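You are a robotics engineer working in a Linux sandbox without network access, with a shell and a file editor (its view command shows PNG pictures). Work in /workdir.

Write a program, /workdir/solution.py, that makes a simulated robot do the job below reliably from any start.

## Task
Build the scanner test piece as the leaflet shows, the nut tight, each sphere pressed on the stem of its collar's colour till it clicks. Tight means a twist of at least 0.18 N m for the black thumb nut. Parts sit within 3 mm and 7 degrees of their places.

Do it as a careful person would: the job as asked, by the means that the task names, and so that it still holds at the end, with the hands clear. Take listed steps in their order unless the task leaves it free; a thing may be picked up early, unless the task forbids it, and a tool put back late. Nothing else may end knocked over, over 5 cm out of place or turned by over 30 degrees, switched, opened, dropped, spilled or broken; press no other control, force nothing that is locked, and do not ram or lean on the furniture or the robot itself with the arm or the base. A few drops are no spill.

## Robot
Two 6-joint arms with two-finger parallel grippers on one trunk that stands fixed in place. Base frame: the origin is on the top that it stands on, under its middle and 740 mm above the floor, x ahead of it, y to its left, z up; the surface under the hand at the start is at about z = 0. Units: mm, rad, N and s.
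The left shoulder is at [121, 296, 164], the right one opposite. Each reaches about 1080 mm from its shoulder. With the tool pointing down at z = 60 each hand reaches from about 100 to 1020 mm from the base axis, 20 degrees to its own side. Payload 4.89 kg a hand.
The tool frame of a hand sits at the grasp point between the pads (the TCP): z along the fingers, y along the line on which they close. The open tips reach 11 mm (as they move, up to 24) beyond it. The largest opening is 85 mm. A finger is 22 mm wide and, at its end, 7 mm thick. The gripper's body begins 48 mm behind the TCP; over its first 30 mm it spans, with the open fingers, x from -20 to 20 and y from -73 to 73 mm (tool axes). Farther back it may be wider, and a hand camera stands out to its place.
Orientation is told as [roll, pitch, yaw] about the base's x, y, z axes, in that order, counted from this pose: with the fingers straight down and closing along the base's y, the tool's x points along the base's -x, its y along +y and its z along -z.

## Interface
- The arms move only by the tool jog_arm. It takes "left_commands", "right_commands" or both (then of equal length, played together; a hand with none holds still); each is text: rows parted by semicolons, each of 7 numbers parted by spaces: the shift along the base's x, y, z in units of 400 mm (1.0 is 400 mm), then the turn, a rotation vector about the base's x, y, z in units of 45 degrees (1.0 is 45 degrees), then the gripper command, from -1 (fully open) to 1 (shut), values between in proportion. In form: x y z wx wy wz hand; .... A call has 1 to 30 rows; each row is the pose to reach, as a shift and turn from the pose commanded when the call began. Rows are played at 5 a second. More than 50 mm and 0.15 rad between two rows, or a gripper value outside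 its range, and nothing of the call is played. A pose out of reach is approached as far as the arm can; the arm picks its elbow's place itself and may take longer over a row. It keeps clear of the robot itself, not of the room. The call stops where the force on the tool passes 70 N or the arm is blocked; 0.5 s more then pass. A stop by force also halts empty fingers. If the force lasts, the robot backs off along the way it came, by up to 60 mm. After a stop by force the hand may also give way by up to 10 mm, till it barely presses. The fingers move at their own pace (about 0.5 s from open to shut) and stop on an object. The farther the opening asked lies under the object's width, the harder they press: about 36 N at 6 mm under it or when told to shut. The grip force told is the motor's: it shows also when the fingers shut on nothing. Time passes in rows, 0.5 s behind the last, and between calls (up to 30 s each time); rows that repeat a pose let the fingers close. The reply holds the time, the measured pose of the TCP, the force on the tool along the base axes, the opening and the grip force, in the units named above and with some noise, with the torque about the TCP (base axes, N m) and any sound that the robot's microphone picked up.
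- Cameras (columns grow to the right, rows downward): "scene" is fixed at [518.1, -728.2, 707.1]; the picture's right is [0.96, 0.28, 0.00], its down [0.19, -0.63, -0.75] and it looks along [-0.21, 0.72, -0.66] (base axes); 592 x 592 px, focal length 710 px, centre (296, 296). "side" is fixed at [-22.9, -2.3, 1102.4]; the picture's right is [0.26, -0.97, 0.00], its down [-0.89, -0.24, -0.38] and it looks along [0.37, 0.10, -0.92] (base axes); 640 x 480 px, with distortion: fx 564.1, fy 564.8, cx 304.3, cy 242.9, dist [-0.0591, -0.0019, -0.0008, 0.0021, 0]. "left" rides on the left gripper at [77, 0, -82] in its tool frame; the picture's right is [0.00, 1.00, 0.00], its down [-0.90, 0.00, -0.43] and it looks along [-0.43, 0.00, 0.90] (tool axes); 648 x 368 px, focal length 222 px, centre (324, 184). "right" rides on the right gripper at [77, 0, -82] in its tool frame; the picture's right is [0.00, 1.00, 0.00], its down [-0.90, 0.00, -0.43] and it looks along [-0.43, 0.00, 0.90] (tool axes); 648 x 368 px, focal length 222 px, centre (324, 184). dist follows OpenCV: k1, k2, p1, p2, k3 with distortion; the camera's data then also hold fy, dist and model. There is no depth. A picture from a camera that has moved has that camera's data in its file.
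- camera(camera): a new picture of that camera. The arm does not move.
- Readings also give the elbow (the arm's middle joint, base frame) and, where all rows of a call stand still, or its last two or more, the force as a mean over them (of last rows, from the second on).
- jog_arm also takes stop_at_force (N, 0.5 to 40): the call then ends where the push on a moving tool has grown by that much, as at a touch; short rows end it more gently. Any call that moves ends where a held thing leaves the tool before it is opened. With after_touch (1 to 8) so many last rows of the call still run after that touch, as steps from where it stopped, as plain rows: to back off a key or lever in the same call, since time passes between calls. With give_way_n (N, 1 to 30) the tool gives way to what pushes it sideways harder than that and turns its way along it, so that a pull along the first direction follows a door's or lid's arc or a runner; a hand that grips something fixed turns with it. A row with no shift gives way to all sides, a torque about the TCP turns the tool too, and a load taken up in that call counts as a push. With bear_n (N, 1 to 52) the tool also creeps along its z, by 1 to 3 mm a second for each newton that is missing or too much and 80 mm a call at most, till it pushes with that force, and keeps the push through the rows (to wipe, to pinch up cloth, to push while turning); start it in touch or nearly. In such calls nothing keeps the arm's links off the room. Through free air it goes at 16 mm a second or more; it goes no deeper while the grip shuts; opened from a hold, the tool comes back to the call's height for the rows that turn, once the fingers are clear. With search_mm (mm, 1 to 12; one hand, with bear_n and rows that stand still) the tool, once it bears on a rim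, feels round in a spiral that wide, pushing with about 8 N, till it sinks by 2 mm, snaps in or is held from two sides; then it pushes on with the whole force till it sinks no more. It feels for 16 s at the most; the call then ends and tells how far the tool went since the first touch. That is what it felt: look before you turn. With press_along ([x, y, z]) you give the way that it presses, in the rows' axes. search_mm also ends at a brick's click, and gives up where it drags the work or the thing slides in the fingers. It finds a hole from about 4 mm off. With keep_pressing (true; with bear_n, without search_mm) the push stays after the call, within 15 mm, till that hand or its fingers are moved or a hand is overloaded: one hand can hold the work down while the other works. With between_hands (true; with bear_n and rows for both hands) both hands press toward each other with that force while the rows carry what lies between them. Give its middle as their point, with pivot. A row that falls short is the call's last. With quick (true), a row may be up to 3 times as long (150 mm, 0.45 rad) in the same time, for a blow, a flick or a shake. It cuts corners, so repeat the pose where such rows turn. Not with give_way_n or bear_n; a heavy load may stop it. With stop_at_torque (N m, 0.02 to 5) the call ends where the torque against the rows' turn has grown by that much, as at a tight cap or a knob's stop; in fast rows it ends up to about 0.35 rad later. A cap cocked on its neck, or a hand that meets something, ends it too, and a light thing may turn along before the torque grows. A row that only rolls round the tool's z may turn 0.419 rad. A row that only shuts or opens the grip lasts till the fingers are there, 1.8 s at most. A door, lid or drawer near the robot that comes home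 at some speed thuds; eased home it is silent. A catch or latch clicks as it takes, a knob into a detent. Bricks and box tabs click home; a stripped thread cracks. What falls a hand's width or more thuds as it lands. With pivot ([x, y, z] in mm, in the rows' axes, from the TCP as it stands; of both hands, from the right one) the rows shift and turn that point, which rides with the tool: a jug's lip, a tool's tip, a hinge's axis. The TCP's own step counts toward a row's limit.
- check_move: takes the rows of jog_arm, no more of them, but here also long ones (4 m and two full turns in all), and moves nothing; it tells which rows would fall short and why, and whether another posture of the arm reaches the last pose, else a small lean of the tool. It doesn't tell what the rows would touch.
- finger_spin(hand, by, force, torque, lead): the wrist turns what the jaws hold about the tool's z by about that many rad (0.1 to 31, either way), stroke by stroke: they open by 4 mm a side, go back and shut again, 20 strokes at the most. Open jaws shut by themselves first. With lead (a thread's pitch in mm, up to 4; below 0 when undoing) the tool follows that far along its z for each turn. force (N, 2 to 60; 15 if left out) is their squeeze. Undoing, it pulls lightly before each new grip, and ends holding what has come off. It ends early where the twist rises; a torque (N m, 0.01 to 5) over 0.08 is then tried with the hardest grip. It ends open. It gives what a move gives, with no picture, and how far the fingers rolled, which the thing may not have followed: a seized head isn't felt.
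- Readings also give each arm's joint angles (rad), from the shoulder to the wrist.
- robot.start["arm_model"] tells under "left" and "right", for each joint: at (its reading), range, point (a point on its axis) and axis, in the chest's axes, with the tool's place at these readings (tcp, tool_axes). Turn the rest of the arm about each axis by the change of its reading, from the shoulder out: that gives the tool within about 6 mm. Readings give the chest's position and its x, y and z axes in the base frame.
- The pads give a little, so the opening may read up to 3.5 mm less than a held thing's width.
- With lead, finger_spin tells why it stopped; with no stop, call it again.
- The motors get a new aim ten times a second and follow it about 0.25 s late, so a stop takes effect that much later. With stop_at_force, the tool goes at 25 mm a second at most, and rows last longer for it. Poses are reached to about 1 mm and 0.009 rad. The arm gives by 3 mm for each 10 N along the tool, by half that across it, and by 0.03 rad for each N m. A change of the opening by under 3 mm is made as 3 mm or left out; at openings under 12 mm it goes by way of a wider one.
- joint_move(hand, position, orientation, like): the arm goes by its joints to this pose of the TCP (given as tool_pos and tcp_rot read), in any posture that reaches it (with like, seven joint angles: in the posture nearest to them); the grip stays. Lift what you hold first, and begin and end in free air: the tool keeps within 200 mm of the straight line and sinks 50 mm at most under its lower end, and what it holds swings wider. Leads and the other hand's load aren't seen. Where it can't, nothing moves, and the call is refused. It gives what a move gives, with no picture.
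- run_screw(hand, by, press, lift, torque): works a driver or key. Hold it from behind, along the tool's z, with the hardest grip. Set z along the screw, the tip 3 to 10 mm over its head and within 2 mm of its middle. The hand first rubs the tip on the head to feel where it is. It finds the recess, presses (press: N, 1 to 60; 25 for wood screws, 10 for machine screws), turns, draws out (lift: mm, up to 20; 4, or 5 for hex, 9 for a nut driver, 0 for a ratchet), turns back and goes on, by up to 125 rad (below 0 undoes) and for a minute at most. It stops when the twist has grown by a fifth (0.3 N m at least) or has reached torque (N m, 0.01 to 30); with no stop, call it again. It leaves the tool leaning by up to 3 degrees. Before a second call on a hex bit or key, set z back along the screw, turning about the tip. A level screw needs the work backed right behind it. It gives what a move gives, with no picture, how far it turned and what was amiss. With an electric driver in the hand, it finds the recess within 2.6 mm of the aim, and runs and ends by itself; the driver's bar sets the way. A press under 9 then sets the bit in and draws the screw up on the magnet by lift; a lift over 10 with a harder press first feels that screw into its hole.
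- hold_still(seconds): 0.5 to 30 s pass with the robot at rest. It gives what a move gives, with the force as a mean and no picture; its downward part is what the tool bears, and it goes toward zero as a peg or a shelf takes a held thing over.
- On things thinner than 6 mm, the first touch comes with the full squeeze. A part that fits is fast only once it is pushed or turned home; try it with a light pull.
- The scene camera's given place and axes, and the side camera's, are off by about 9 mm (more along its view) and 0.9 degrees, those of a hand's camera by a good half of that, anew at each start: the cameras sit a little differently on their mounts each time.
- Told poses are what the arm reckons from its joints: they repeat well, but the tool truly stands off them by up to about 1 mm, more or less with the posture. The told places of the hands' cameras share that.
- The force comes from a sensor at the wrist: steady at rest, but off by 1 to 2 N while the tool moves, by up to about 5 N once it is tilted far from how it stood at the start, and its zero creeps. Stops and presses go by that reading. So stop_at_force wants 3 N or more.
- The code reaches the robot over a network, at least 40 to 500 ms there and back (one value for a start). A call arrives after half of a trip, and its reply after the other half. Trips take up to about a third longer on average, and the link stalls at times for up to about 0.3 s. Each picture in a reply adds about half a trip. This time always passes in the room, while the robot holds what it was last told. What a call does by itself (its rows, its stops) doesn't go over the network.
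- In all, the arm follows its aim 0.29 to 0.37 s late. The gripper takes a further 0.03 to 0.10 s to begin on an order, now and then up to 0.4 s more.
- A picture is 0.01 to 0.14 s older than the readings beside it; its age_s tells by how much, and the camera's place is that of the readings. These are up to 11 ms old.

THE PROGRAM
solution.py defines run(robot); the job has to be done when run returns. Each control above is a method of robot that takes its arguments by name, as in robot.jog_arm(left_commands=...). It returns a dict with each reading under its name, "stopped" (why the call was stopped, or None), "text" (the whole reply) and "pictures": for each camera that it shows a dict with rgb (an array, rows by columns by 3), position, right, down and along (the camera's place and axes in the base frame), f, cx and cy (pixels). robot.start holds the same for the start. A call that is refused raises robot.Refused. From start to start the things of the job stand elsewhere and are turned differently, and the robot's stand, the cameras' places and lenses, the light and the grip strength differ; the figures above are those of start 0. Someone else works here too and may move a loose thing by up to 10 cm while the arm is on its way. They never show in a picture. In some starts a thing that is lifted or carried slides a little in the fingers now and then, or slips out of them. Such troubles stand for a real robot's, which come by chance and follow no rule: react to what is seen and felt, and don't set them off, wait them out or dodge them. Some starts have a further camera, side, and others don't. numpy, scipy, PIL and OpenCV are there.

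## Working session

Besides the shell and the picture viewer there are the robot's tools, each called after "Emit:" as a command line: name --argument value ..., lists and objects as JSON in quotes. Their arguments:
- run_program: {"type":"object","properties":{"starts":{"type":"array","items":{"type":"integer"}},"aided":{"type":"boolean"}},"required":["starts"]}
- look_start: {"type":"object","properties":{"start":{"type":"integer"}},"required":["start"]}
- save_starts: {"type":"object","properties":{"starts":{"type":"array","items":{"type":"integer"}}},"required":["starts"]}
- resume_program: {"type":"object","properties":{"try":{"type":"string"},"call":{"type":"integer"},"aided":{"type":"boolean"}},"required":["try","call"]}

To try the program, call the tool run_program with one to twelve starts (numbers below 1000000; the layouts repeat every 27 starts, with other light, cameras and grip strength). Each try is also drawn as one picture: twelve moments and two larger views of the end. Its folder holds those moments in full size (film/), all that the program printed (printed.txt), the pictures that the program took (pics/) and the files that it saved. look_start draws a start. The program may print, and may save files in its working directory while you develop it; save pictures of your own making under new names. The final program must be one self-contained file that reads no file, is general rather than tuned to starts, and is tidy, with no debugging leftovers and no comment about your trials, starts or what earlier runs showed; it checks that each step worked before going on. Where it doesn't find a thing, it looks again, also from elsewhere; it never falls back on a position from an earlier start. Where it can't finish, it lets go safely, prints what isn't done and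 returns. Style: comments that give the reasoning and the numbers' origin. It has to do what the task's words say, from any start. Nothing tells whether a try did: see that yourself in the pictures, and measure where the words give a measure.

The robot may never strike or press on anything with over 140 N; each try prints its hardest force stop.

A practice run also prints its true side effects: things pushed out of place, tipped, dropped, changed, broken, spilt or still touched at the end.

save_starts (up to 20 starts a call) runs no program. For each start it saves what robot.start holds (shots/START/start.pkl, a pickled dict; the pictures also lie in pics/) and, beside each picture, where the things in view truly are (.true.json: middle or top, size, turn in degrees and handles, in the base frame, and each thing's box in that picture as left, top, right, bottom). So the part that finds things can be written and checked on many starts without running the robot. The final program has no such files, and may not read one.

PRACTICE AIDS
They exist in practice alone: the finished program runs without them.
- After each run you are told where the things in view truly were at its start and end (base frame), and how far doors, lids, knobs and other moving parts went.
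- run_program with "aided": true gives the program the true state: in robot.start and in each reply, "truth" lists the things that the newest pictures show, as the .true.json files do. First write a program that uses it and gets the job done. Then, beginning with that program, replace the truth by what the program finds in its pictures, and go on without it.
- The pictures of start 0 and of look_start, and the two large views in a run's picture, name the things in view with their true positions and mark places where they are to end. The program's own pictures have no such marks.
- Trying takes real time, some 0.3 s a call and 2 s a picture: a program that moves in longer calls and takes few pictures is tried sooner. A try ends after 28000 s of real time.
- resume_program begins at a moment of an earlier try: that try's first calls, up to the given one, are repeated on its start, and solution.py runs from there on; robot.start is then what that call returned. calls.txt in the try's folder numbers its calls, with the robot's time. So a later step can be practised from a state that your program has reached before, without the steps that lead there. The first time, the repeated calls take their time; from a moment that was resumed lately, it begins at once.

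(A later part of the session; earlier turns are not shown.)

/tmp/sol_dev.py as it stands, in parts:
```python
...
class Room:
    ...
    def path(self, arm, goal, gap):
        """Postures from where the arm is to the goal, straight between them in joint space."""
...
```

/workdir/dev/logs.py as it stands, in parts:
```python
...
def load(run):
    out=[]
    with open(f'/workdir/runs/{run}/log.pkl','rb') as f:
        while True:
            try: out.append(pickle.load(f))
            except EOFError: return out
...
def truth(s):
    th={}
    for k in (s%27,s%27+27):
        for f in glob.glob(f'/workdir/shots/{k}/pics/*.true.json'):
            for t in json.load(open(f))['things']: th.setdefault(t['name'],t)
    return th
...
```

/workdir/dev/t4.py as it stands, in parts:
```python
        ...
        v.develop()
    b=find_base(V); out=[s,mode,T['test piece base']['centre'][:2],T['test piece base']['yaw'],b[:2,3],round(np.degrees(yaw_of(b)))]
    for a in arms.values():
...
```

```bash
cd /workdir; cat src/40_vision.py
```

```text
# ---------------------------------------------------------------- pictures

# The hand camera in the tool frame: the picture's right, down and line of sight.
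CAMERA = frame(np.c_[Y, (-0.9026, 0, -0.4305), (-0.4305, 0, 0.9026)], (77, 0, -82))
TABLE_GREEN = np.array([0.748, 1.0, 0.929])   # the table's colour under white light
HUES = {RED: (-20, 12), ORANGE: (12, 35), YELLOW: (35, 70), GREEN: (105, 160), BLUE: (195, 245)}


def sample(image, pixels, nearest=False, outside=0):
    """The image at pixel places of any shape."""
    flat = np.reshape(pixels, (-1, 2)).astype(np.float32)
    rows = np.resize(flat, (len(flat) // 1024 + 1, 1024, 2))   # remap wants under 32767 a side
    values = cv2.remap(image, rows, None, cv2.INTER_NEAREST if nearest else cv2.INTER_LINEAR,
                       borderValue=outside)
    return values.reshape(rows.size // 2, -1)[:len(flat)].reshape(np.shape(pixels)[:-1] + image.shape[2:])


def flat_grid(xs, ys, z):
    return np.stack(np.broadcast_arrays(np.asarray(xs, float)[None], np.asarray(ys, float)[:, None], z), -1)


class View:
    """A hand camera's picture, balanced to white, with a colour label for each pixel."""

    def __init__(self, arm, picture, rods):
        self.arm, self.gap, self.rods, self.rgb = arm, arm.gap, rods, picture['rgb']
        # The camera is placed from the tool's reading, so that the error of this
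        # reading drops out of a short move to what the picture shows.
        self.tool = arm.tool.copy()
        self.told = self.tool @ CAMERA
        self.focal, self.centre = picture['f'], np.array([picture['cx'], picture['cy']]) - 0.5
        self.develop()

    def develop(self):
        """Applies what is known so far of the camera's mount and colour cast."""
        self.pose = self.told @ self.arm.mount
        self.place, self.world = self.pose[:3, 3], inverse(self.pose)
        self.image = cv2.GaussianBlur((self.rgb / self.arm.cast).astype(np.float32), (0, 0), 0.6)
        hue, saturation, value = cv2.split(cv2.cvtColor(self.image, cv2.COLOR_RGB2HSV))
        self.labels = np.where((saturation < 0.13) & (value > 95), LIGHT, OTHER).astype(np.uint8)
        self.labels[(value < 95) & (saturation * value < 22)] = DARK
        self.labels[(abs(hue - 165) < 25) & (abs(saturation - 0.3) < 0.15) & (value > 50)] = TABLE
        for label, (low, high) in HUES.items():
            self.labels[((hue - low) % 360 < high - low) & (saturation > 0.48) & (value > 50)] = label
        self.slopes = [cv2.Sobel(self.image, -1, dx, 1 - dx, scale=1 / 8) for dx in (1, 0)]
        centres, radii = rod_balls(self.rods)
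        self.paint_balls(centres[0], radii + 18)   # the arms' feet flare out
        balls = hand_balls(self.gap)
        balls = balls[(balls[:, 2] > -95) & (balls[:, 0] < 30)]   # the rest is beside the lens
        self.paint_balls(apply(self.tool, balls[:, :3]), balls[:, 3] + 1.5)

    def project(self, points):
        local = apply(self.world, points)
        ahead = local[..., 2:]
        return np.where(ahead > 5, self.focal * local[..., :2] / np.maximum(ahead, 5) + self.centre, -9999.0)

    def paint(self, labels, points):
        """Marks the convex hull of the points as hidden."""
        pixels = self.project(points)
        pixels = pixels[pixels[:, 0] > -9999]
        if len(pixels) > 2:
            cv2.fillConvexPoly(labels, cv2.convexHull(np.rint(pixels).astype(np.int32)), HIDDEN)

    def paint_balls(self, centres, radii):
        shell = Ball(1.08, 0).skin()   # its hull is about as large as the unit ball
        for centre, radius in zip(centres, radii):
            self.paint(self.labels, centre + radius * shell)

    def without(self, things, grow=2.0):
        """The labels with these things blanked out."""
        labels = self.labels.copy()
        for thing in things:
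            for piece in thing.pieces:
                skin = piece.skin()
                self.paint(labels, apply(thing.pose, skin + grow * np.sign(np.round(skin - piece.middle, 3))))
        return labels

    def label_at(self, points, labels=None):
        return sample(self.labels if labels is None else labels, self.project(points), True, HIDDEN)


def colour_cast(views):
    """The camera's tint, from the table, which fills much of these pictures."""
    rgb = np.vstack([view.rgb[::4, ::4].reshape(-1, 3) for view in views]) + 1.0
    ratios = rgb / rgb[:, 1:2]
    table = (rgb[:, 1] > 90) & (abs(ratios - TABLE_GREEN).max(1) < 0.12)
    if table.mean() < 0.05:
        raise Trouble('the table was not seen')
    return np.median(ratios[table], 0) / TABLE_GREEN


# ----------------------------------------------------- the room and the base

CELL = 2.5   # of the plan views, mm
PLAN_X, PLAN_Y = np.arange(0, 900, CELL), np.arange(-750, 950, CELL)


def plan_view(views, z):
    """For each label, the share of the views that show it at each cell of a level plane."""
    seen = np.array([view.label_at(flat_grid(PLAN_X, PLAN_Y, z)) for view in views])
    count = np.sum(seen != HIDDEN, 0)
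    return [(np.sum(seen == label, 0) / np.maximum(count, 1)).astype(np.float32) for label in range(HIDDEN)]


def best_rectangle(inside, outside, half, yaws, where, rim=10):
    """The pose at which a rectangle holds most of one map, and a rim round it most of another."""
    best = (-np.inf, None)
    size = [int(round(h / CELL)) * 2 + 1 for h in half]
    for yaw in yaws:
        # Turn the maps, so that the rectangle is upright and its sums are box filters.
        pose = level(*np.mean(where, 1), 0, yaw)
        reach = np.arange(-(r := length(np.ptp(where, axis=1)) / 2 + max(half) + rim), r, CELL)
        grid = apply(pose, flat_grid(reach, reach, 0))
        cells = (grid[..., :2] - (PLAN_X[0], PLAN_Y[0])) / CELL

        def band(values, wide, narrow):
            sums = [cv2.boxFilter(values, -1, (size[0] + 2 * n, size[1] + 2 * n), normalize=False) for n in (wide, narrow)]
            areas = [(size[0] + 2 * n) * (size[1] + 2 * n) for n in (wide, narrow)]
            return (sums[0] - sums[1]) / (areas[0] - areas[1])

        cells_wide = int(rim / CELL)
        inner = sample(inside, cells)
        score = (band(inner, 0, -cells_wide) + band(sample(outside, cells), cells_wide, 0)
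                 + cv2.blur(inner, size) / 2)
        score[np.any((grid[..., :2] < np.min(where, 1)) | (grid[..., :2] > np.max(where, 1)), -1)] = -np.inf
        at = np.unravel_index(np.argmax(score), score.shape)
        if score[at] > best[0]:
            best = (score[at], level(*grid[at], yaw))
    return best


def dots_seen(view, base_pose, radius, labels=None):
    """The white dots found within so many mm of where the base's pose puts them, as (numbers, pixels)."""
    step, half = 0.5, 7.0
    near, far = np.arange(-half, half + 0.1, step), np.arange(-half - radius, half + radius + 0.1, step)
    disc = np.clip(0.5 + (3 - length(flat_grid(near, near, 0))) / 1.2, 0, 1).astype(np.float32)
    numbers, pixels = [], []
    for number, dot in enumerate(DOTS):
        patch = sample(view.image, view.project(apply(base_pose, dot + flat_grid(far, far, 0)))).min(2)
        match = cv2.matchTemplate(patch, disc, cv2.TM_CCOEFF_NORMED)
        row, column = np.unravel_index(np.argmax(match[1:-1, 1:-1]), np.subtract(match.shape, 2)) + np.array([1, 1])
        # The peak's place between the cells, from a parabola through its neighbours.
        peak = [at + (a - c) / (2 * min(a - 2 * b + c, -1e-6)) for at, (a, b, c) in
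                ((column, match[row, column - 1:column + 2]), (row, match[row - 1:row + 2, column]))]
        point = apply(base_pose, dot + (*(step * np.array(peak) - radius), 0))
        if (match[row, column] > 0.85 and np.ptp(patch[row:row + len(near), column:column + len(near)]) > 40
                and np.all(view.label_at(point + 4 * around(4), labels) != HIDDEN)):
            numbers.append(number)
            pixels.append(view.project(point))
    return np.array(numbers, int), np.reshape(pixels, (-1, 2))


def nudge(values):
    return frame(turn(values[3:]), values[:3])


def calibrate(views, base_pose):
    """Fits the base's pose and this hand's camera mount to the dots in its views; returns the pose."""
    arm = views[0].arm
    for radius in (16, 6, 2.5):
        seen = [dots_seen(view, base_pose, radius) for view in views]
        if sum(len(numbers) >= 3 for numbers, _ in seen) < 3:
            raise Trouble('too few of the dots on the base were seen')

        def misses(x):
            pose, rows = base_pose @ level(*x[6:8], 0, x[8]), [x[:6] / (10, 10, 10, 0.02, 0.02, 0.02) * 0.3]
            for view, (numbers, pixels) in zip(views, seen):
                local = apply(inverse(view.told @ nudge(x[:6])) @ pose, DOTS[numbers])
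                rows.append((view.focal * local[:, :2] / local[:, 2:] + view.centre - pixels).ravel())
            return np.concatenate(rows)

        start = np.r_[arm.mount[:3, 3], turn_vector(arm.mount[:3, :3]), 0, 0, 0]
        x = least_squares(misses, start, loss='soft_l1', f_scale=0.3, x_scale='jac').x
        arm.mount, arm.misses = nudge(x[:6]), misses(x)[6:]
        base_pose = base_pose @ level(*x[6:8], 0, x[8])
        for view in views:
            view.develop()
    return base_pose


def find_base(views):
    """The base's pose to a few mm: a dark slab, turned so that the rings have their colours."""
    shares = plan_view(views, BASE_TOP)
    _, pose = best_rectangle(shares[DARK], 1 - shares[DARK] - shares[OTHER], (130, 80), np.radians(range(0, 180, 3)),
                             ((120, 520), (-250, 250)))

    def rings(pose):
        near = flat_grid(np.arange(-22, 23, 2), np.arange(-22, 23, 2), 0)
        return sum(sample(shares[colour], (apply(pose, near + (*at, 0))[..., :2] - (PLAN_X[0], PLAN_Y[0])) / CELL).sum()
                   for colour, at, _, _ in COLOURS.values())

    return max((pose, pose @ level(0, 0, 0, np.pi)), key=rings)


def find_walls(views):
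    """x of the wall ahead and y of the one to the left: where the table ends."""
    table = cv2.erode((plan_view(views, 0.0)[TABLE] > 0.5).astype(np.uint8), np.ones((3, 3)))
    return np.array([cells[np.flatnonzero(table.sum(axis) > 12)[-1]] + CELL for axis, cells in enumerate((PLAN_X, PLAN_Y))])


def find_leaflet(views, wall):
    """Its pose, from the straight edge along which it meets the table."""
    table = plan_view(views, 0.0)[TABLE]
    _, pose = best_rectangle(1 - table, table, (20, 210), np.radians(np.arange(-10, 10.1, 0.5)),
                             ((380, wall - 100), (-300, 300)))
    return pose @ shift(-20 * X) @ LEAFLET_LEAN


def find_board(board, views, side):
    shares = plan_view(views, BOARD_TOP)
    _, pose = best_rectangle(shares[LIGHT], shares[TABLE], (130, 115), np.radians(range(-30, 31, 2)),
                             ((150, 480), (side * 80, side * 520)))
    return fit(board, pose, views, (20, 20, 0, 0, 0, 0.2), reaches=(6, 4, 2, 2))


# ------------------------------------------------- fitting shapes to edges

def in_sight(points, eye, distance, steps):
    """Which points the eye sees, past whatever the distance function stands for."""
    probes = points[:, None] + unit(eye - points)[:, None] * steps[:, None]
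    return distance(probes.reshape(-1, 3), 1.0).reshape(len(points), len(steps)).min(1) > -0.3


def visible_edges(thing, pose, view, others=()):
    """Edge points, their normals in the picture, and their weights."""
    eye, rows = apply(inverse(pose), view.place), []
    for piece in thing.pieces:
        points, ways, outline = piece.edges(eye)
        rows.append(np.c_[points, ways, np.where(outline, 1, 0.5)])
    rows = np.vstack(rows)
    if len(thing.pieces) > 1:
        rows = rows[in_sight(rows[:, :3], eye, thing.local_distance, np.arange(0.9, 7, 0.5) ** 2)]
    line = along(apply(pose, thing.middle), view.place, 10)
    for other in others:
        if other is not thing and other.pose is not None and other.distance(line, 200).min() < thing.reach:
            rows = rows[in_sight(apply(pose, rows[:, :3]), view.place, other.distance, np.arange(1, 220, 4))]
    points = apply(pose, rows[:, :3])
    ways = unit(view.project(points + 0.1 * rows[:, 3:6] @ pose[:3, :3].T) - view.project(points))
    return points, ways[:, ::-1] * (1, -1), rows[:, 6]


def coloured(part, pose, view, points):
    """Whether the eye meets a piece of the part's own colour on its way to each point."""
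    eye, points = apply(inverse(pose), view.place), apply(inverse(pose), points)
    probes = (points[:, None] + unit(points - eye)[:, None] * np.arange(-30, 31, 2.0)[:, None]).reshape(-1, 3)
    depth, own = np.full(len(points), np.inf), np.zeros(len(points), bool)
    for piece in part.pieces:
        if not isinstance(piece, Hole):
            inside = piece.distance(probes).reshape(len(points), 31) < 0
            first = np.where(inside.any(1), np.argmax(inside, 1), np.inf)
            own, depth = np.where(first < depth, piece.colour == part.colour, own), np.minimum(first, depth)
    return own


def contrast(view, pixels, normals):
    """How sharply the colour changes across the normals, less its change along the edge."""
    across, down = (sample(slope, pixels) for slope in view.slopes)
    u, v = normals[..., :1].astype(np.float32), normals[..., 1:].astype(np.float32)
    return np.maximum(length(across * u + down * v) - length(across * v - down * u), 0)


def sureness(strength):
    """From 0 to 1. Grain makes about 2 grey levels a pixel, a faint edge about 8."""
    return strength / (strength + 8)


def likeness(part, pose, views, others=(), offsets=np.zeros((1, 3))):
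    """From 0 to 1, how well the pictures show the part at this pose, for each offset from it."""
    edge, edge_count, agreed, disputed = np.zeros((4, len(offsets)))
    for view in views:
        points, normals, weights = visible_edges(part, pose, view, others)
        pixels = view.project(points + offsets[:, None])
        seen = weights * (sample(view.labels, pixels, True, HIDDEN) != HIDDEN)
        edge += np.sum(seen * sureness(contrast(view, pixels, normals)), 1)
        edge_count += seen.sum(1)
        if part.kind != 'plate':
            # To either side of each edge, the part's colour should show just where it is due.
            across = 2.0 * normals @ view.pose[:3, :2].T
            probes = np.vstack([points + across, points - across])
            due, labels = coloured(part, pose, view, probes), view.label_at(probes + offsets[:, None])
            agreed += np.sum(due & (labels == part.colour), 1)
            disputed += np.sum((due != (labels == part.colour)) & (labels != HIDDEN), 1)
    colour = 1 if part.kind == 'plate' else (agreed + 2) / (agreed + disputed / 2 + 4)
    return edge / (edge_count + 8) * colour


def fit(thing, pose, views, spread=(10, 10, 10, 0.5, 0.5, 0.5), anchor=None, others=(), reaches=(4, 3, 2, 1.2, 1)):
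    """Moves the pose till the thing's edges lie on edges in the pictures.

    spread: how far it is expected to be off, along and about the anchor's axes.
    reaches: how many mm each round looks to either side for an edge.
    """
    anchor = shift(apply(pose, thing.middle)) if anchor is None else anchor
    start, x, prior = pose, np.zeros(6), np.diag(1 / np.maximum(spread, 1e-5) ** 2)
    for reach in reaches:
        slopes, misses, weights = [np.zeros((0, 6))], [[]], [[]]
        for view in views:
            points, normals, weight = visible_edges(thing, pose, view, others)
            local = apply(view.world, points)
            scale = view.focal / max(length(apply(pose, thing.middle) - view.place), 50)   # pixels a mm
            window = max(reach * scale, 1.5) + 0.5
            offsets = along(-window, window, 0.5)
            profile = contrast(view, view.project(points)[:, None] + offsets[:, None] * normals[:, None], normals[:, None])
            left, middle, right = profile[:, :-2], profile[:, 1:-1], profile[:, 2:]
            merit = sureness(middle) * (middle > left) * (middle >= right) * np.exp(-0.7 * (offsets[1:-1] / window) ** 2)
            at = np.arange(len(points)), np.argmax(merit, 1)
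            between = (left[at] - right[at]) / (2 * np.minimum(left[at] - 2 * middle[at] + right[at], -1e-6))
            miss = offsets[1:-1][at[1]] + np.clip(between, -0.5, 0.5) * (offsets[1] - offsets[0])
            depth = np.maximum(local[:, 2:], 5)
            push = view.focal / depth * np.c_[normals, -np.sum(normals * local[:, :2], 1) / depth[:, 0]] @ view.pose[:3, :3].T
            lever = points - anchor[:3, 3] - anchor[:3, :3] @ x[:3]
            slopes.append(np.c_[push @ anchor[:3, :3], np.cross(lever, push) @ anchor[:3, :3]] / scale)
            misses.append(miss / scale)
            weights.append(weight * merit[at] ** 2 * (view.label_at(points) != HIDDEN) * scale ** 2)
        slopes, misses, weights = np.vstack(slopes), np.concatenate(misses), np.concatenate(weights)
        step = np.zeros(6)
        for tolerance in reach * np.array([1.0, 0.6, 0.4, 0.3]):
            # Neighbouring points share their errors, so each is trusted to a pixel only.
            trust = weights / (1 + ((misses - slopes @ step) / tolerance) ** 2) ** 2
            step = np.linalg.solve(slopes.T * trust @ slopes + prior, slopes.T * trust @ misses - prior @ x)
        x = np.r_[x[:3] + step[:3], turn_vector(turn(step[3:]) @ turn(x[3:]))]
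        pose = anchor @ nudge(x) @ inverse(anchor) @ start
    return pose


# ------------------------------------------------------------ finding parts

def resting_turns(part):
    """The ways the part may lie: flat, or propped on a board's edge, or on its side."""
    if part.kind == 'plate':
        return [turn(yaw * Z) for yaw in np.radians(np.arange(0, 90, 9))]
    tilts = {'nut': {20: 6, 43: 10, 90: 8}, 'cone': {18: 8, 110: 12}, 'stem': {90: 24},
             'sphere': {40: 8, 73: 14, 102: 12}}[part.kind]
    return [np.eye(3)] + [turn(np.radians(tilt) * axis) for tilt, count in tilts.items() for axis in around(count)]


def clues(part, views, known):
    """Spots where the part's colour, or a plate's hole, shows in several views; the best first."""
    spots = []
    for z in {'stem': (40.0, 10.0), 'sphere': (14.0,)}.get(part.kind, (17.0,)):
        grid = flat_grid(PLAN_X[:300], PLAN_Y, z)
        votes, count = np.zeros((2, *grid.shape[:2]), np.float32)
        for view in views:
            pixels = view.project(grid)
            labels = sample(view.without(known), pixels, True, HIDDEN)
            near = (length(grid - view.place) < 1.8 * view.place[2]) & (labels != HIDDEN)
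            if part.kind == 'plate':
                # The hole is darker than every point of a ring on the plate's top.
                grey = cv2.GaussianBlur(sample(view.image, pixels).min(2) * near, (0, 0), 0.8)
                ring = np.zeros((11, 11), np.uint8)
                cv2.circle(ring, (5, 5), 5, 1)
                vote = np.clip((cv2.erode(grey, ring) - grey) / 60, 0, 1)
            else:
                vote = cv2.blur((labels == part.colour).astype(np.float32), (7, 7))
            votes += vote * near
            count += near
        votes = cv2.GaussianBlur(votes / (count + 1), (0, 0), 1.2)
        peaks = (votes == cv2.dilate(votes, np.ones((13, 13)))) & (votes > 0.004)
        spots += zip(votes[peaks], grid[peaks])
    return [spot for _, spot in sorted(spots, key=lambda pair: -pair[0])]


def best_views(views, spot, count=4):
    showing = [view for view in views if np.mean(view.label_at(spot + 12 * around(6)) != HIDDEN) > 0.6]
    return sorted(showing, key=lambda view: length(view.place - spot))[:count]


def match(part, spot, views, others):
    """The part's best pose near a spot, and its likeness."""
    views = best_views(views, spot)
    span = np.arange(-15, 15.1, 2.5) if part.kind == 'sphere' else np.arange(-8, 8.1, 2)
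    floors = (0.0, BOARD_TOP, BASE_TOP) if others[0].distance(spot[None])[0] < 12 else (0.0, BOARD_TOP)
    offsets = np.vstack([flat_grid(span, span, floor).reshape(-1, 3) for floor in floors])
    marked = next((piece for piece in part.pieces if piece.colour == part.colour), part.pieces[0])
    guesses = []
    for rotation in resting_turns(part):
        pose = frame(rotation, (*(spot - rotation @ marked.middle)[:2], -(part.skin @ rotation[2]).min()))
        scores = likeness(part, pose, views, offsets=offsets)
        guesses.append((scores.max(), shift(offsets[np.argmax(scores)]) @ pose))
    poses = [fit(part, pose, views, others=others) for _, pose in sorted(guesses, key=lambda pair: -pair[0])[:3]]
    return max(((likeness(part, pose, views, others)[0], pose) for pose in poses), key=lambda pair: pair[0])
```

```bash
cd /workdir; for f in lib.py logs.py fake.py survey_exp.py t5.py log.py mont.py; do echo "--- $f"; cat dev/$f; done; ls runs/010_start0; cat runs/010_start0/calls.txt | head -20; ls v | head -80
```

```text
--- lib.py
import sys,glob,types,time
sys.path[:0]=['/workdir/dev']
from logs import *
def build(): return ''.join(open(f).read() for f in sorted(glob.glob('/workdir/src/*.py')))
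open('/tmp/sol_dev.py','w').write(build()); sys.path.insert(0,'/tmp')
import sol_dev as S
from sol_dev import *
np.set_printoptions(precision=2,suppress=True,linewidth=200)
class R0:
    def __init__(s,start): s.start=start
def views_of(run,limit=None):
    L=load(run); arms={h:Arm(R0(L[0][2]),h) for h in ('left','right')}; V=[]
    for name,kw,o in L:
        if name=='camera':
            a=arms[kw['camera']]; b=arms['left' if a.hand=='right' else 'right']
            V.append(View(a,o['pictures'][a.hand],links(a.hand,a.joints)[1][:5]+b.rods()+TRUNK))
            if len(V)==limit: break
        elif 'left_tool_pos' in o:
            for a in arms.values(): a.read(o)
    return arms,V
PAL=np.array([(128,128,128),(90,170,140),(255,255,255),(0,0,0),(255,0,0),(255,128,0),(255,255,0),(0,255,0),(0,0,255),(200,0,200)],np.uint8)
NAMES={'thumb nut':'black thumb nut','cone':'gauge cone',**{f'{c} sphere':f'{c} collar sphere' for c in COLOURS}}
def tname(p): return NAMES.get(p.name,p.name)
def prep(run,limit=12):
    arms,V=views_of(run,limit)
    for a in arms.values(): a.cast=colour_cast([v for v in V[:12] if v.arm is a])
    for v in V: v.develop()
    base=make_base(); b=find_base(V[:12])
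    for a in arms.values(): base.pose=calibrate([v for v in V[:12] if v.arm is a],b)
    for v in V[12:]: v.develop()
    return arms,V,base
def overlay(view,things,others=(),k=3,crop=None,poses=None):
    im=cv2.resize(view.rgb,None,fx=k,fy=k,interpolation=cv2.INTER_CUBIC); allp=[]
    for n,t in enumerate(things):
        pose=poses[n] if poses else t.pose
        if pose is None: continue
        P=view.project(visible_edges(t,pose,view,others)[0]); allp.append(P)
        for u,v in P:
            if u>-999: cv2.circle(im,(int(round((u+.5)*k*16-8)),int(round((v+.5)*k*16-8))),14,(255,0,255),-1,cv2.LINE_AA,4)
    if crop:
        c=(view.project(apply(poses[0] if poses else things[0].pose,things[0].middle))*k).astype(int); im=np.pad(im,((crop,crop),(crop,crop),(0,0)))
        c=np.clip(c,0,(648*k,368*k)); im=im[c[1]:c[1]+2*crop,c[0]:c[0]+2*crop]
    return im
--- logs.py
import pickle,json,glob,numpy as np
def load(run):
    out=[]
    with open(f'/workdir/runs/{run}/log.pkl','rb') as f:
        while True:
            try: out.append(pickle.load(f))
            except EOFError: return out
def pics(run):
    """(hand, picture, readings before it)"""
    res=[];last=None
    for name,kw,o in load(run):
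        if name=='camera': res.append((kw['camera'],o['pictures'][kw['camera']],last))
        elif 'left_tool_pos' in o: last=o
    return res
def truth(s):
    th={}
    for k in (s%27,s%27+27):
        for f in glob.glob(f'/workdir/shots/{k}/pics/*.true.json'):
            for t in json.load(open(f))['things']: th.setdefault(t['name'],t)
    return th
def sheet(ims,out,cols=3,scale=1.0):
    import cv2
    ims=[cv2.resize(np.clip(i,0,255).astype(np.uint8),None,fx=scale,fy=scale,interpolation=cv2.INTER_CUBIC) for i in ims]
    ims=[i if i.ndim==3 else np.dstack([i]*3) for i in ims]
    h=max(i.shape[0] for i in ims);w=max(i.shape[1] for i in ims)
    W=np.zeros((h*((len(ims)+cols-1)//cols),w*cols,3),np.uint8)
    for k,i in enumerate(ims): W[k//cols*h:k//cols*h+i.shape[0],k%cols*w:k%cols*w+i.shape[1]]=i
    cv2.imwrite(out,W[:,:,::-1])
--- fake.py
"""Kinematic stand-in for the robot: plays rows exactly, to try planning offline."""
import pickle,numpy as np
from scipy.spatial.transform import Rotation
class Refused(Exception): pass
class Fake:
    Refused=Refused
    def __init__(s,S,start):
        s.S=S; s.start=pickle.load(open(f'/workdir/shots/{start}/start.pkl','rb')); s.o={k:v for k,v in s.start.items() if k!='pictures'}; s.rows=0
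    def jog_arm(s,**kw):
        S=s.S
        for h in ('left','right'):
            if h+'_commands' not in kw: continue
            r=np.array([[float(x) for x in row.split()] for row in kw[h+'_commands'].split(';')]); assert len(r)<=30
            s.rows+=len(r)+4
            R=Rotation.from_euler('xyz',s.o[h+'_tcp_rot']).as_matrix()
            d=np.diff(np.vstack([np.zeros(3),r[:,:3]*400]),axis=0); assert np.linalg.norm(d,axis=1).max()<=50
            Rs=Rotation.from_rotvec(np.vstack([np.zeros(3),r[:,3:6]*np.pi/4])); assert (Rs[1:]*Rs[:-1].inv()).magnitude().max()<=0.15
            R=Rs[-1].as_matrix()@R; p=s.o[h+'_tool_pos']+r[-1,:3]*400
            q=S.joints_for(h,S.frame(R@S.DOWN,p))[0]
            s.o[h+'_tool_pos']=p; s.o[h+'_tcp_rot']=Rotation.from_matrix(R).as_euler('xyz'); s.o[h+'_joint angles']=np.insert(q,2,0); s.o[h+'_finger_gap']=(1-r[-1,6])*42.5
        return dict(s.o)
    def camera(s,camera): return {'pictures':{}}
--- survey_exp.py

CAM=frame(np.c_[Y,(-0.9026,0,-0.4305),(-0.4305,0,0.9026)],(77,0,-82))
def station(x,y,z,yaw,pitch):
    R=turn(np.radians(yaw)*Z)@turn(np.radians(pitch)*Y)@DOWN
    return frame(R,np.array([x,y,z])-R@CAM[:3,3])
def run(robot):
    import time
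    robot=_Logged(robot)
    arms={h:Arm(robot,h) for h in ('left','right')}
    room=Room(arms)
    room.walls=np.array([645.,580.])
    room.things=[Thing('unseen',[Block(250,700,0,125,at=(450,0))],np.eye(4)),
                 Thing('leaflet',[Block(85,360,0,306,at=(85,0))],frame(turn(np.radians(30)*Y),(425,0,0)))]
    t=time.time()
    for h,s in (('left',1),('right',-1)):
        a=arms[h]
        if a.aim[2,3]<320: a.line(shift((320-a.aim[2,3])*Z)@a.aim)
        room.go(a,frame(DOWN,(340,s*430,300)))
    for h,s in (('left',1),('right',-1)):
        a=arms[h]
        for x,y,z,yaw,pitch in [(330,400,290,0,0),(330,130,290,0,0),(330,-20,270,-90,0),(280,60,270,90,10),(210,170,290,0,25.5),(250,390,290,0,25.5)]:
            room.go(a,station(x,s*y,z,s*yaw,pitch))
            robot.camera(camera=h)
            print(h,x,y,np.round(a.tool[:3,3]-a.aim[:3,3],1),round(time.time()-t,1))
        room.go(a,frame(DOWN,(340,s*430,300)))
--- t5.py
from lib import *
for s in map(int,sys.argv[1:]):
    arms,V,base=prep(f'010_start{s}'); T=truth(s); t=time.time()
    walls=find_walls(V); leaf=make_leaflet(); leaf.pose=find_leaflet(V,walls[0])
    boards=[make_board(False),make_board(True)]
    for b,side in zip(boards,(-1,1)): b.pose=find_board(b,V,side)
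    print('==',s,'walls',walls,'leaf',apply(leaf.pose@inverse(LEAFLET_LEAN),(96.5,0,0))[:2],round(np.degrees(yaw_of(leaf.pose)),1),T['test piece leaflet']['centre'][:2],T['test piece leaflet']['yaw']+90,
          *[(b.pose[:2,3].round(1),round(np.degrees(yaw_of(b.pose)),1)) for b in boards],[T[n]['centre'][:2] for n in ('gauge parts board','sphere parts board') if n in T],round(time.time()-t,1))
    parts=make_parts(); known=[base,leaf]
    for p in parts:
        t=time.time(); sp=clues(p,V,known); t1=time.time()-t; res=[match(p,x,V,[base,leaf]+boards+[q for q in parts if q.pose is not None]) for x in sp[:5 if p.kind=='plate' else 3]]
        if not res: print(p.name,"no clue"); continue
        k=int(np.argmax([r[0] for r in res])); p.pose=res[k][1]; known.append(p); tr=T[tname(p)]
        print(f'{p.name:18s}',k,np.round([r[0] for r in res],2),'err',p.place-tr['centre'],'tilt',round(np.degrees(tilt_of(p.pose))),tr['tilt'],round(t1,1),round(time.time()-t,1))
    sheet([overlay(v,[p],[base,leaf]+boards+parts,k=4,crop=130) for p in parts if p.pose is not None for v in best_views(V,p.place,2)],f'/workdir/v/f{s}.png',cols=7)
--- log.py


# ---- development only
import pickle as _pickle, time as _time
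class _Logged:
    def __init__(s, robot): s._r=robot; s.start=robot.start; s.Refused=robot.Refused; s.n=0; s.f=open('log.pkl','wb'); s.put('start',{},robot.start)
    def put(s,name,kw,o):
        o={k:(v if k!='pictures' else {h:dict(x) for h,x in v.items() if h in('left','right')}) for k,v in o.items()}
        _pickle.dump((name,kw,o),s.f); s.f.flush()
    def __getattr__(s,name):
        def call(**kw):
            o=getattr(s._r,name)(**kw); s.n+=1; s.put(name,kw,o); return o
        return call
--- mont.py
import sys,pickle,glob
from PIL import Image
def mont(files,out,cols=2,scale=1.5,crop=None):
    ims=[]
    for f in files:
        if f.endswith('.pkl'):
            d=pickle.load(open(f,'rb')); im=Image.fromarray(list(d['pictures'].values())[0]['rgb'])
        else: im=Image.open(f).convert('RGB')
        if crop: im=im.crop(crop)
        ims.append(im.resize((int(im.width*scale),int(im.height*scale)),Image.LANCZOS))
    w=max(i.width for i in ims);h=max(i.height for i in ims)
    W=Image.new('RGB',(w*cols,h*((len(ims)+cols-1)//cols)))
    for i,im in enumerate(ims): W.paste(im,((i%cols)*w,(i//cols)*h))
    W.save(out)
if __name__=='__main__':
    out,cols,scale,crop=sys.argv[1:5]
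    mont(sys.argv[5:],out,int(cols),float(scale),None if crop=='-' else tuple(map(int,crop.split(','))))
calls.txt
film
film.png
log.pkl
pics
printed.txt
solution.py
1 1.3 s jog_arm
2 3.6 s jog_arm
3 7.0 s jog_arm
4 10.0 s jog_arm
5 10.1 s camera
6 12.4 s jog_arm
7 12.5 s camera
8 15.8 s jog_arm
9 15.9 s camera
10 20.9 s jog_arm
11 22.2 s jog_arm
12 22.3 s camera
13 25.6 s jog_arm
14 25.7 s camera
15 27.9 s jog_arm
16 27.9 s camera
17 30.6 s jog_arm
18 32.1 s jog_arm
19 32.1 s camera
20 34.5 s jog_arm
a.png
b.png
f0.png
f3.png
leaf.png
sc0.png
sc1.png
sc2.png
```

View /workdir/start0/pics/000_scene.png

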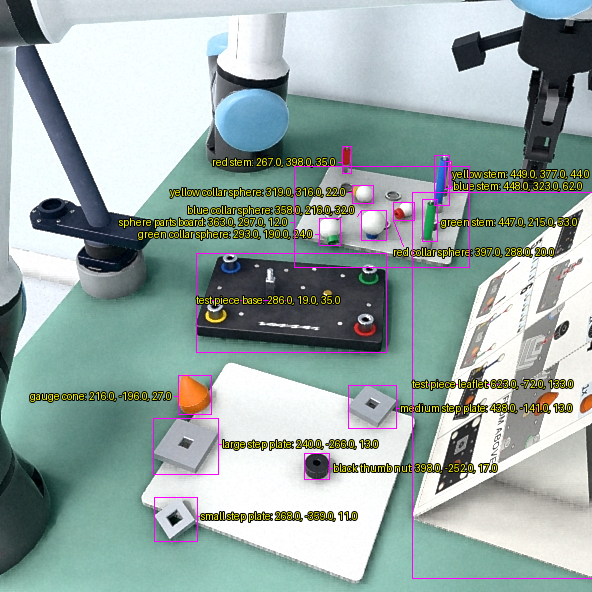

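```bash
cd /workdir; cat > dev/lay.py <<'E'
import sys; sys.path.insert(0,'/workdir/dev')
from logs import *
T=truth(0)
print(T['red collar sphere']); print(T['test piece base']); print(T['large step plate'])
for s in range(27):
    T=truth(s); b=T['test piece base']; o=[]
    for n,t in T.items():
        if any(k in n for k in('plate','nut','cone','stem','collar')) and t.get('tilt',0)>4: o.append(f"{n.replace(' collar sphere','S').replace(' step plate','P').replace('black thumb ','').replace('gauge ','')[:9]}({t['centre'][0]:.0f},{t['centre'][1]:.0f},{t['centre'][2]:.0f}){t['tilt']:.0f}")
    print(s,f"B({b['centre'][0]:.0f},{b['centre'][1]:.0f}){b['yaw']:.0f}",' '.join(o))
E
python3 dev/lay.py
```

```text
{'name': 'red collar sphere', 'centre': [397.0, 288.0, 20.0], 'size': [25.0, 25.0, 33.0], 'yaw': -129.0, 'tilt': 81, 'foot_top_z': [5.0, 35.0], 'box': [207, 224, 222, 240]}
{'name': 'test piece base', 'centre': [286.0, 19.0, 35.0], 'size': [260.0, 160.0, 69.0], 'yaw': 10.0, 'tilt': 0, 'foot_top_z': [0.0, 69.0], 'box': [280, 249, 368, 384]}
{'name': 'large step plate', 'centre': [240.0, -266.0, 13.0], 'size': [56.0, 56.0, 10.0], 'yaw': -6.0, 'tilt': 0, 'foot_top_z': [8.0, 18.0], 'box': [446, 354, 482, 392]}
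0 B(286,19)10 smallP(268,-359,11)16 cone(216,-196,27)17 redS(397,288,20)81 yellowS(319,316,22)75 greenS(293,190,24)59
1 B(325,69)-91 smallP(450,-239,11)16 cone(170,-277,27)16 redS(208,285,20)81 yellowS(392,537,14)75 greenS(429,325,25)84
2 B(292,9)-144 redS(486,265,20)81 yellowS(350,180,22)75 greenS(303,422,16)70 nut(227,-197,12)41
3 B(252,30)-25 smallP(364,-360,11)16 redS(147,225,20)81 yellowS(517,334,14)74 greenS(280,385,24)70 blueS(191,536,18)65
4 B(310,94)-28 smallP(497,-218,10)15 redS(418,217,12)81 yellowS(474,430,22)75 greenS(401,304,24)70
5 B(279,6)-8 red stem(220,419,7)90 largeP(504,-272,10)8 mediumP(246,-397,9)10 smallP(338,-141,11)18 redS(408,205,20)81 yellowS(339,212,22)75 greenS(245,157,23)40 nut(485,-365,13)45
6 B(335,109)-112 largeP(466,-287,12)13 redS(329,500,20)81 yellowS(276,487,22)75 greenS(400,370,24)70
7 B(344,64)-178 redS(234,212,14)105 yellowS(242,477,14)75 greenS(411,246,24)70 nut(277,-335,13)44
8 B(221,65)-106 largeP(452,-325,11)13 cone(172,-249,27)15 redS(283,335,20)81 yellowS(263,279,22)75 greenS(520,449,16)69 nut(179,-332,13)43
9 B(270,84)164 redS(535,301,12)79 yellowS(383,477,14)75 greenS(347,371,24)70
10 B(303,6)-155 redS(233,378,20)78 yellowS(413,298,22)74 greenS(500,361,16)70
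11 B(220,-42)7 smallP(429,-259,10)16 redS(264,324,20)81 yellowS(332,326,22)75 greenS(189,328,24)69 blueS(272,94,20)83
12 B(359,-40)-90 red stem(318,108,7)90 redS(309,204,20)79 yellowS(317,280,22)75 greenS(350,140,24)70 blueS(282,489,18)66
13 B(311,-20)-3 mediumP(256,-373,12)15 cone(173,-249,28)21 redS(66,287,12)81 yellowS(252,213,22)74 greenS(355,313,24)70
14 B(365,-84)90 largeP(379,-489,12)11 redS(210,144,20)81 yellowS(274,171,22)75 greenS(268,215,24)70
15 B(349,-80)-94 cone(361,-497,27)18 redS(396,174,20)81 yellowS(428,314,22)75 greenS(366,241,25)80
16 B(234,-27)-3 mediumP(193,-380,11)14 cone(450,-375,27)18 redS(523,434,12)79 yellowS(292,193,22)75 greenS(352,242,24)70
17 B(329,-35)18 smallP(240,-217,10)13 redS(237,286,20)81 yellowS(314,269,22)75 greenS(257,171,24)70
18 B(295,21)-159 smallP(204,-382,13)22 redS(196,251,21)97 yellowS(216,388,22)75 greenS(270,256,24)70
19 B(305,-35)19 mediumP(486,-447,11)16 smallP(238,-390,13)21 redS(267,321,20)81 yellowS(289,274,22)75 greenS(335,330,24)70
20 B(284,-94)149 redS(434,174,20)80 yellowS(366,149,22)75 greenS(225,103,24)69 nut(452,-335,12)37
21 B(289,-19)-176 redS(334,423,12)81 yellowS(303,238,22)75 greenS(496,283,16)70 nut(172,-304,13)44
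22 B(243,1)-11 smallP(409,-393,10)13 redS(216,398,20)81 yellowS(409,502,14)75 greenS(260,248,24)70 nut(174,-289,12)32
23 B(302,-5)178 smallP(498,-265,12)19 redS(375,200,20)81 yellowS(357,482,14)75 greenS(253,364,24)70
24 B(305,-98)24 smallP(441,-490,12)21 cone(217,-416,27)15 redS(367,122,20)88 yellowS(499,-21,14)74 greenS(260,109,24)70 blueS(251,437,18)65
25 B(382,-44)97 redS(411,158,20)81 yellowS(276,328,22)75 greenS(399,221,24)70 nut(226,-252,12)41
26 B(337,-5)3 red stem(196,346,8)90 redS(458,99,12)81 yellowS(300,293,22)75 greenS(485,269,24)70
```

```bash
cd /workdir; ls runs; grep -l . runs/00*/printed.txt | head -20; python3 - <<'E'
import sys; sys.path.insert(0,'dev')
from logs import *
import os
for r in sorted(os.listdir('runs')):
    if not os.path.exists(f'runs/{r}/log.pkl') or r.startswith('010'): continue
    L=load(r)
    for n,(name,kw,o) in enumerate(L):
        if 'snap' in o.get('text','') or (name=='finger_spin'):
            print(r,n,name,{k:v for k,v in kw.items() if 'commands' not in k}); print(o['text'][:1200]); print([k for k in o]); print()
E
```

```text
003_start0
004_start0
005_start0
006_start26
007_start0
008_start26
009_start26
010_start0
010_start1
010_start2
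010_start3
010_start4
010_start5
010_start6
010_start7
010_start8
runs/003_start0/printed.txt
runs/004_start0/printed.txt
runs/005_start0/printed.txt
runs/006_start26/printed.txt
runs/007_start0/printed.txt
runs/008_start26/printed.txt
runs/009_start26/printed.txt
```

```bash
cd /workdir; ls runs/008_start26 runs/009_start26; grep -i -n "snap\|twist" runs/00[5-9]*/printed.txt | cut -c1-420 | head -20; python3 - <<'E'
import sys; sys.path.insert(0,'dev')
from logs import *
L=load('010_start0'); print(L[3][2]['text']); print(list(L[3][2]))
E
```

```text
runs/008_start26:
calls.txt
film
film.png
large.pkl
medium.pkl
nut.pkl
pics
printed.txt
small.pkl
solution.py

runs/009_start26:
bluestem.pkl
bs.pkl
bs2.pkl
calls.txt
cone.pkl
film
film.png
pics
printed.txt
solution.py
yellowstem.pkl
ys.pkl
ys2.pkl
ys3.pkl
runs/008_start26/printed.txt:74:   >> {'stopped': 'the twist at the wrist rose to the torque asked for', 'time_s': 243.3, 'right_tool_pos': [301.0, -6.6, 88.6], 'right_tcp_rot': [-0.01, -0.014, -0.895], 'right_contact_force': [0.4, -0.4, 0.6], 'right_mean force': [0.42, -0.42, 0.62], 'right_wrist_torque': [0.05, 0.05, 0.0], 'right_finger_gap': 41.0, 'right_grip_force': 0.0, 'fingers rolled': 6.283, 'strokes': 4}
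runs/008_start26/printed.txt:76:   >> {'stopped': 'the twist at the wrist rose to the torque asked for', 'time_s': 255.3, 'right_tool_pos': [301.0, -6.8, 88.8], 'right_tcp_rot': [-0.01, -0.014, -0.916], 'right_contact_force': [0.6, 0.0, -0.3], 'right_mean force': [0.64, 0.15, -0.08], 'right_wrist_torque': [-0.01, 0.08, -0.01], 'right_finger_gap': 41.0, 'right_grip_force': 0.0, 'fingers rolled': 0.0, 'strokes': 2}
runs/009_start26/printed.txt:103:  PUSH 16 [229.2  44.4 156.7] [-0.6 -0.7 -1.1] True ['heard: snap']
time_s: 7.0
left_tool_pos: [340.2, 430.1, 300.1]
left_tcp_rot: [0.0, 0.002, 0.0]
left_contact_force: [-0.2, 0.8, 0.1]
left_wrist_torque: [-0.13, -0.02, 0.0]
left_finger_gap: 85.3
left_grip_force: 0.1
left_joint angles: [-0.534, -0.613, 0.0, 2.105, 1.492, 1.571, -0.534]
left_elbow: [-147.1, 290.0, 511.9]
right_tool_pos: [340.1, -429.6, 300.4]
right_tcp_rot: [0.0, -0.002, 0.0]
right_contact_force: [1.2, -0.1, -0.7]
right_wrist_torque: [0.01, 0.14, 0.0]
right_finger_gap: 85.3
right_grip_force: 0.0
right_joint angles: [-0.534, -0.614, 0.0, 2.107, 1.492, 1.569, -0.534]
right_elbow: [-147.1, -289.0, 511.0]
right joints allow a turn about the tool's z of: [3.491, -2.443]
chest position: [-0.1, -0.1, 163.9]
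chest axes: [[1.0, 0.0, 0.0], [0.0, 1.0, 0.0], [0.0, 0.0, 1.0]]
['stopped', 'text', 'time_s', 'left_tool_pos', 'left_tcp_rot', 'left_contact_force', 'left_wrist_torque', 'left_finger_gap', 'left_grip_force', 'left_joint angles', 'left_elbow', 'right_tool_pos', 'right_tcp_rot', 'right_contact_force', 'right_wrist_torque', 'right_finger_gap', 'right_grip_force', 'right_joint angles', 'right_elbow', "right joints allow a turn about the tool's z of", 'chest position', 'chest axes', 'pictures']
```

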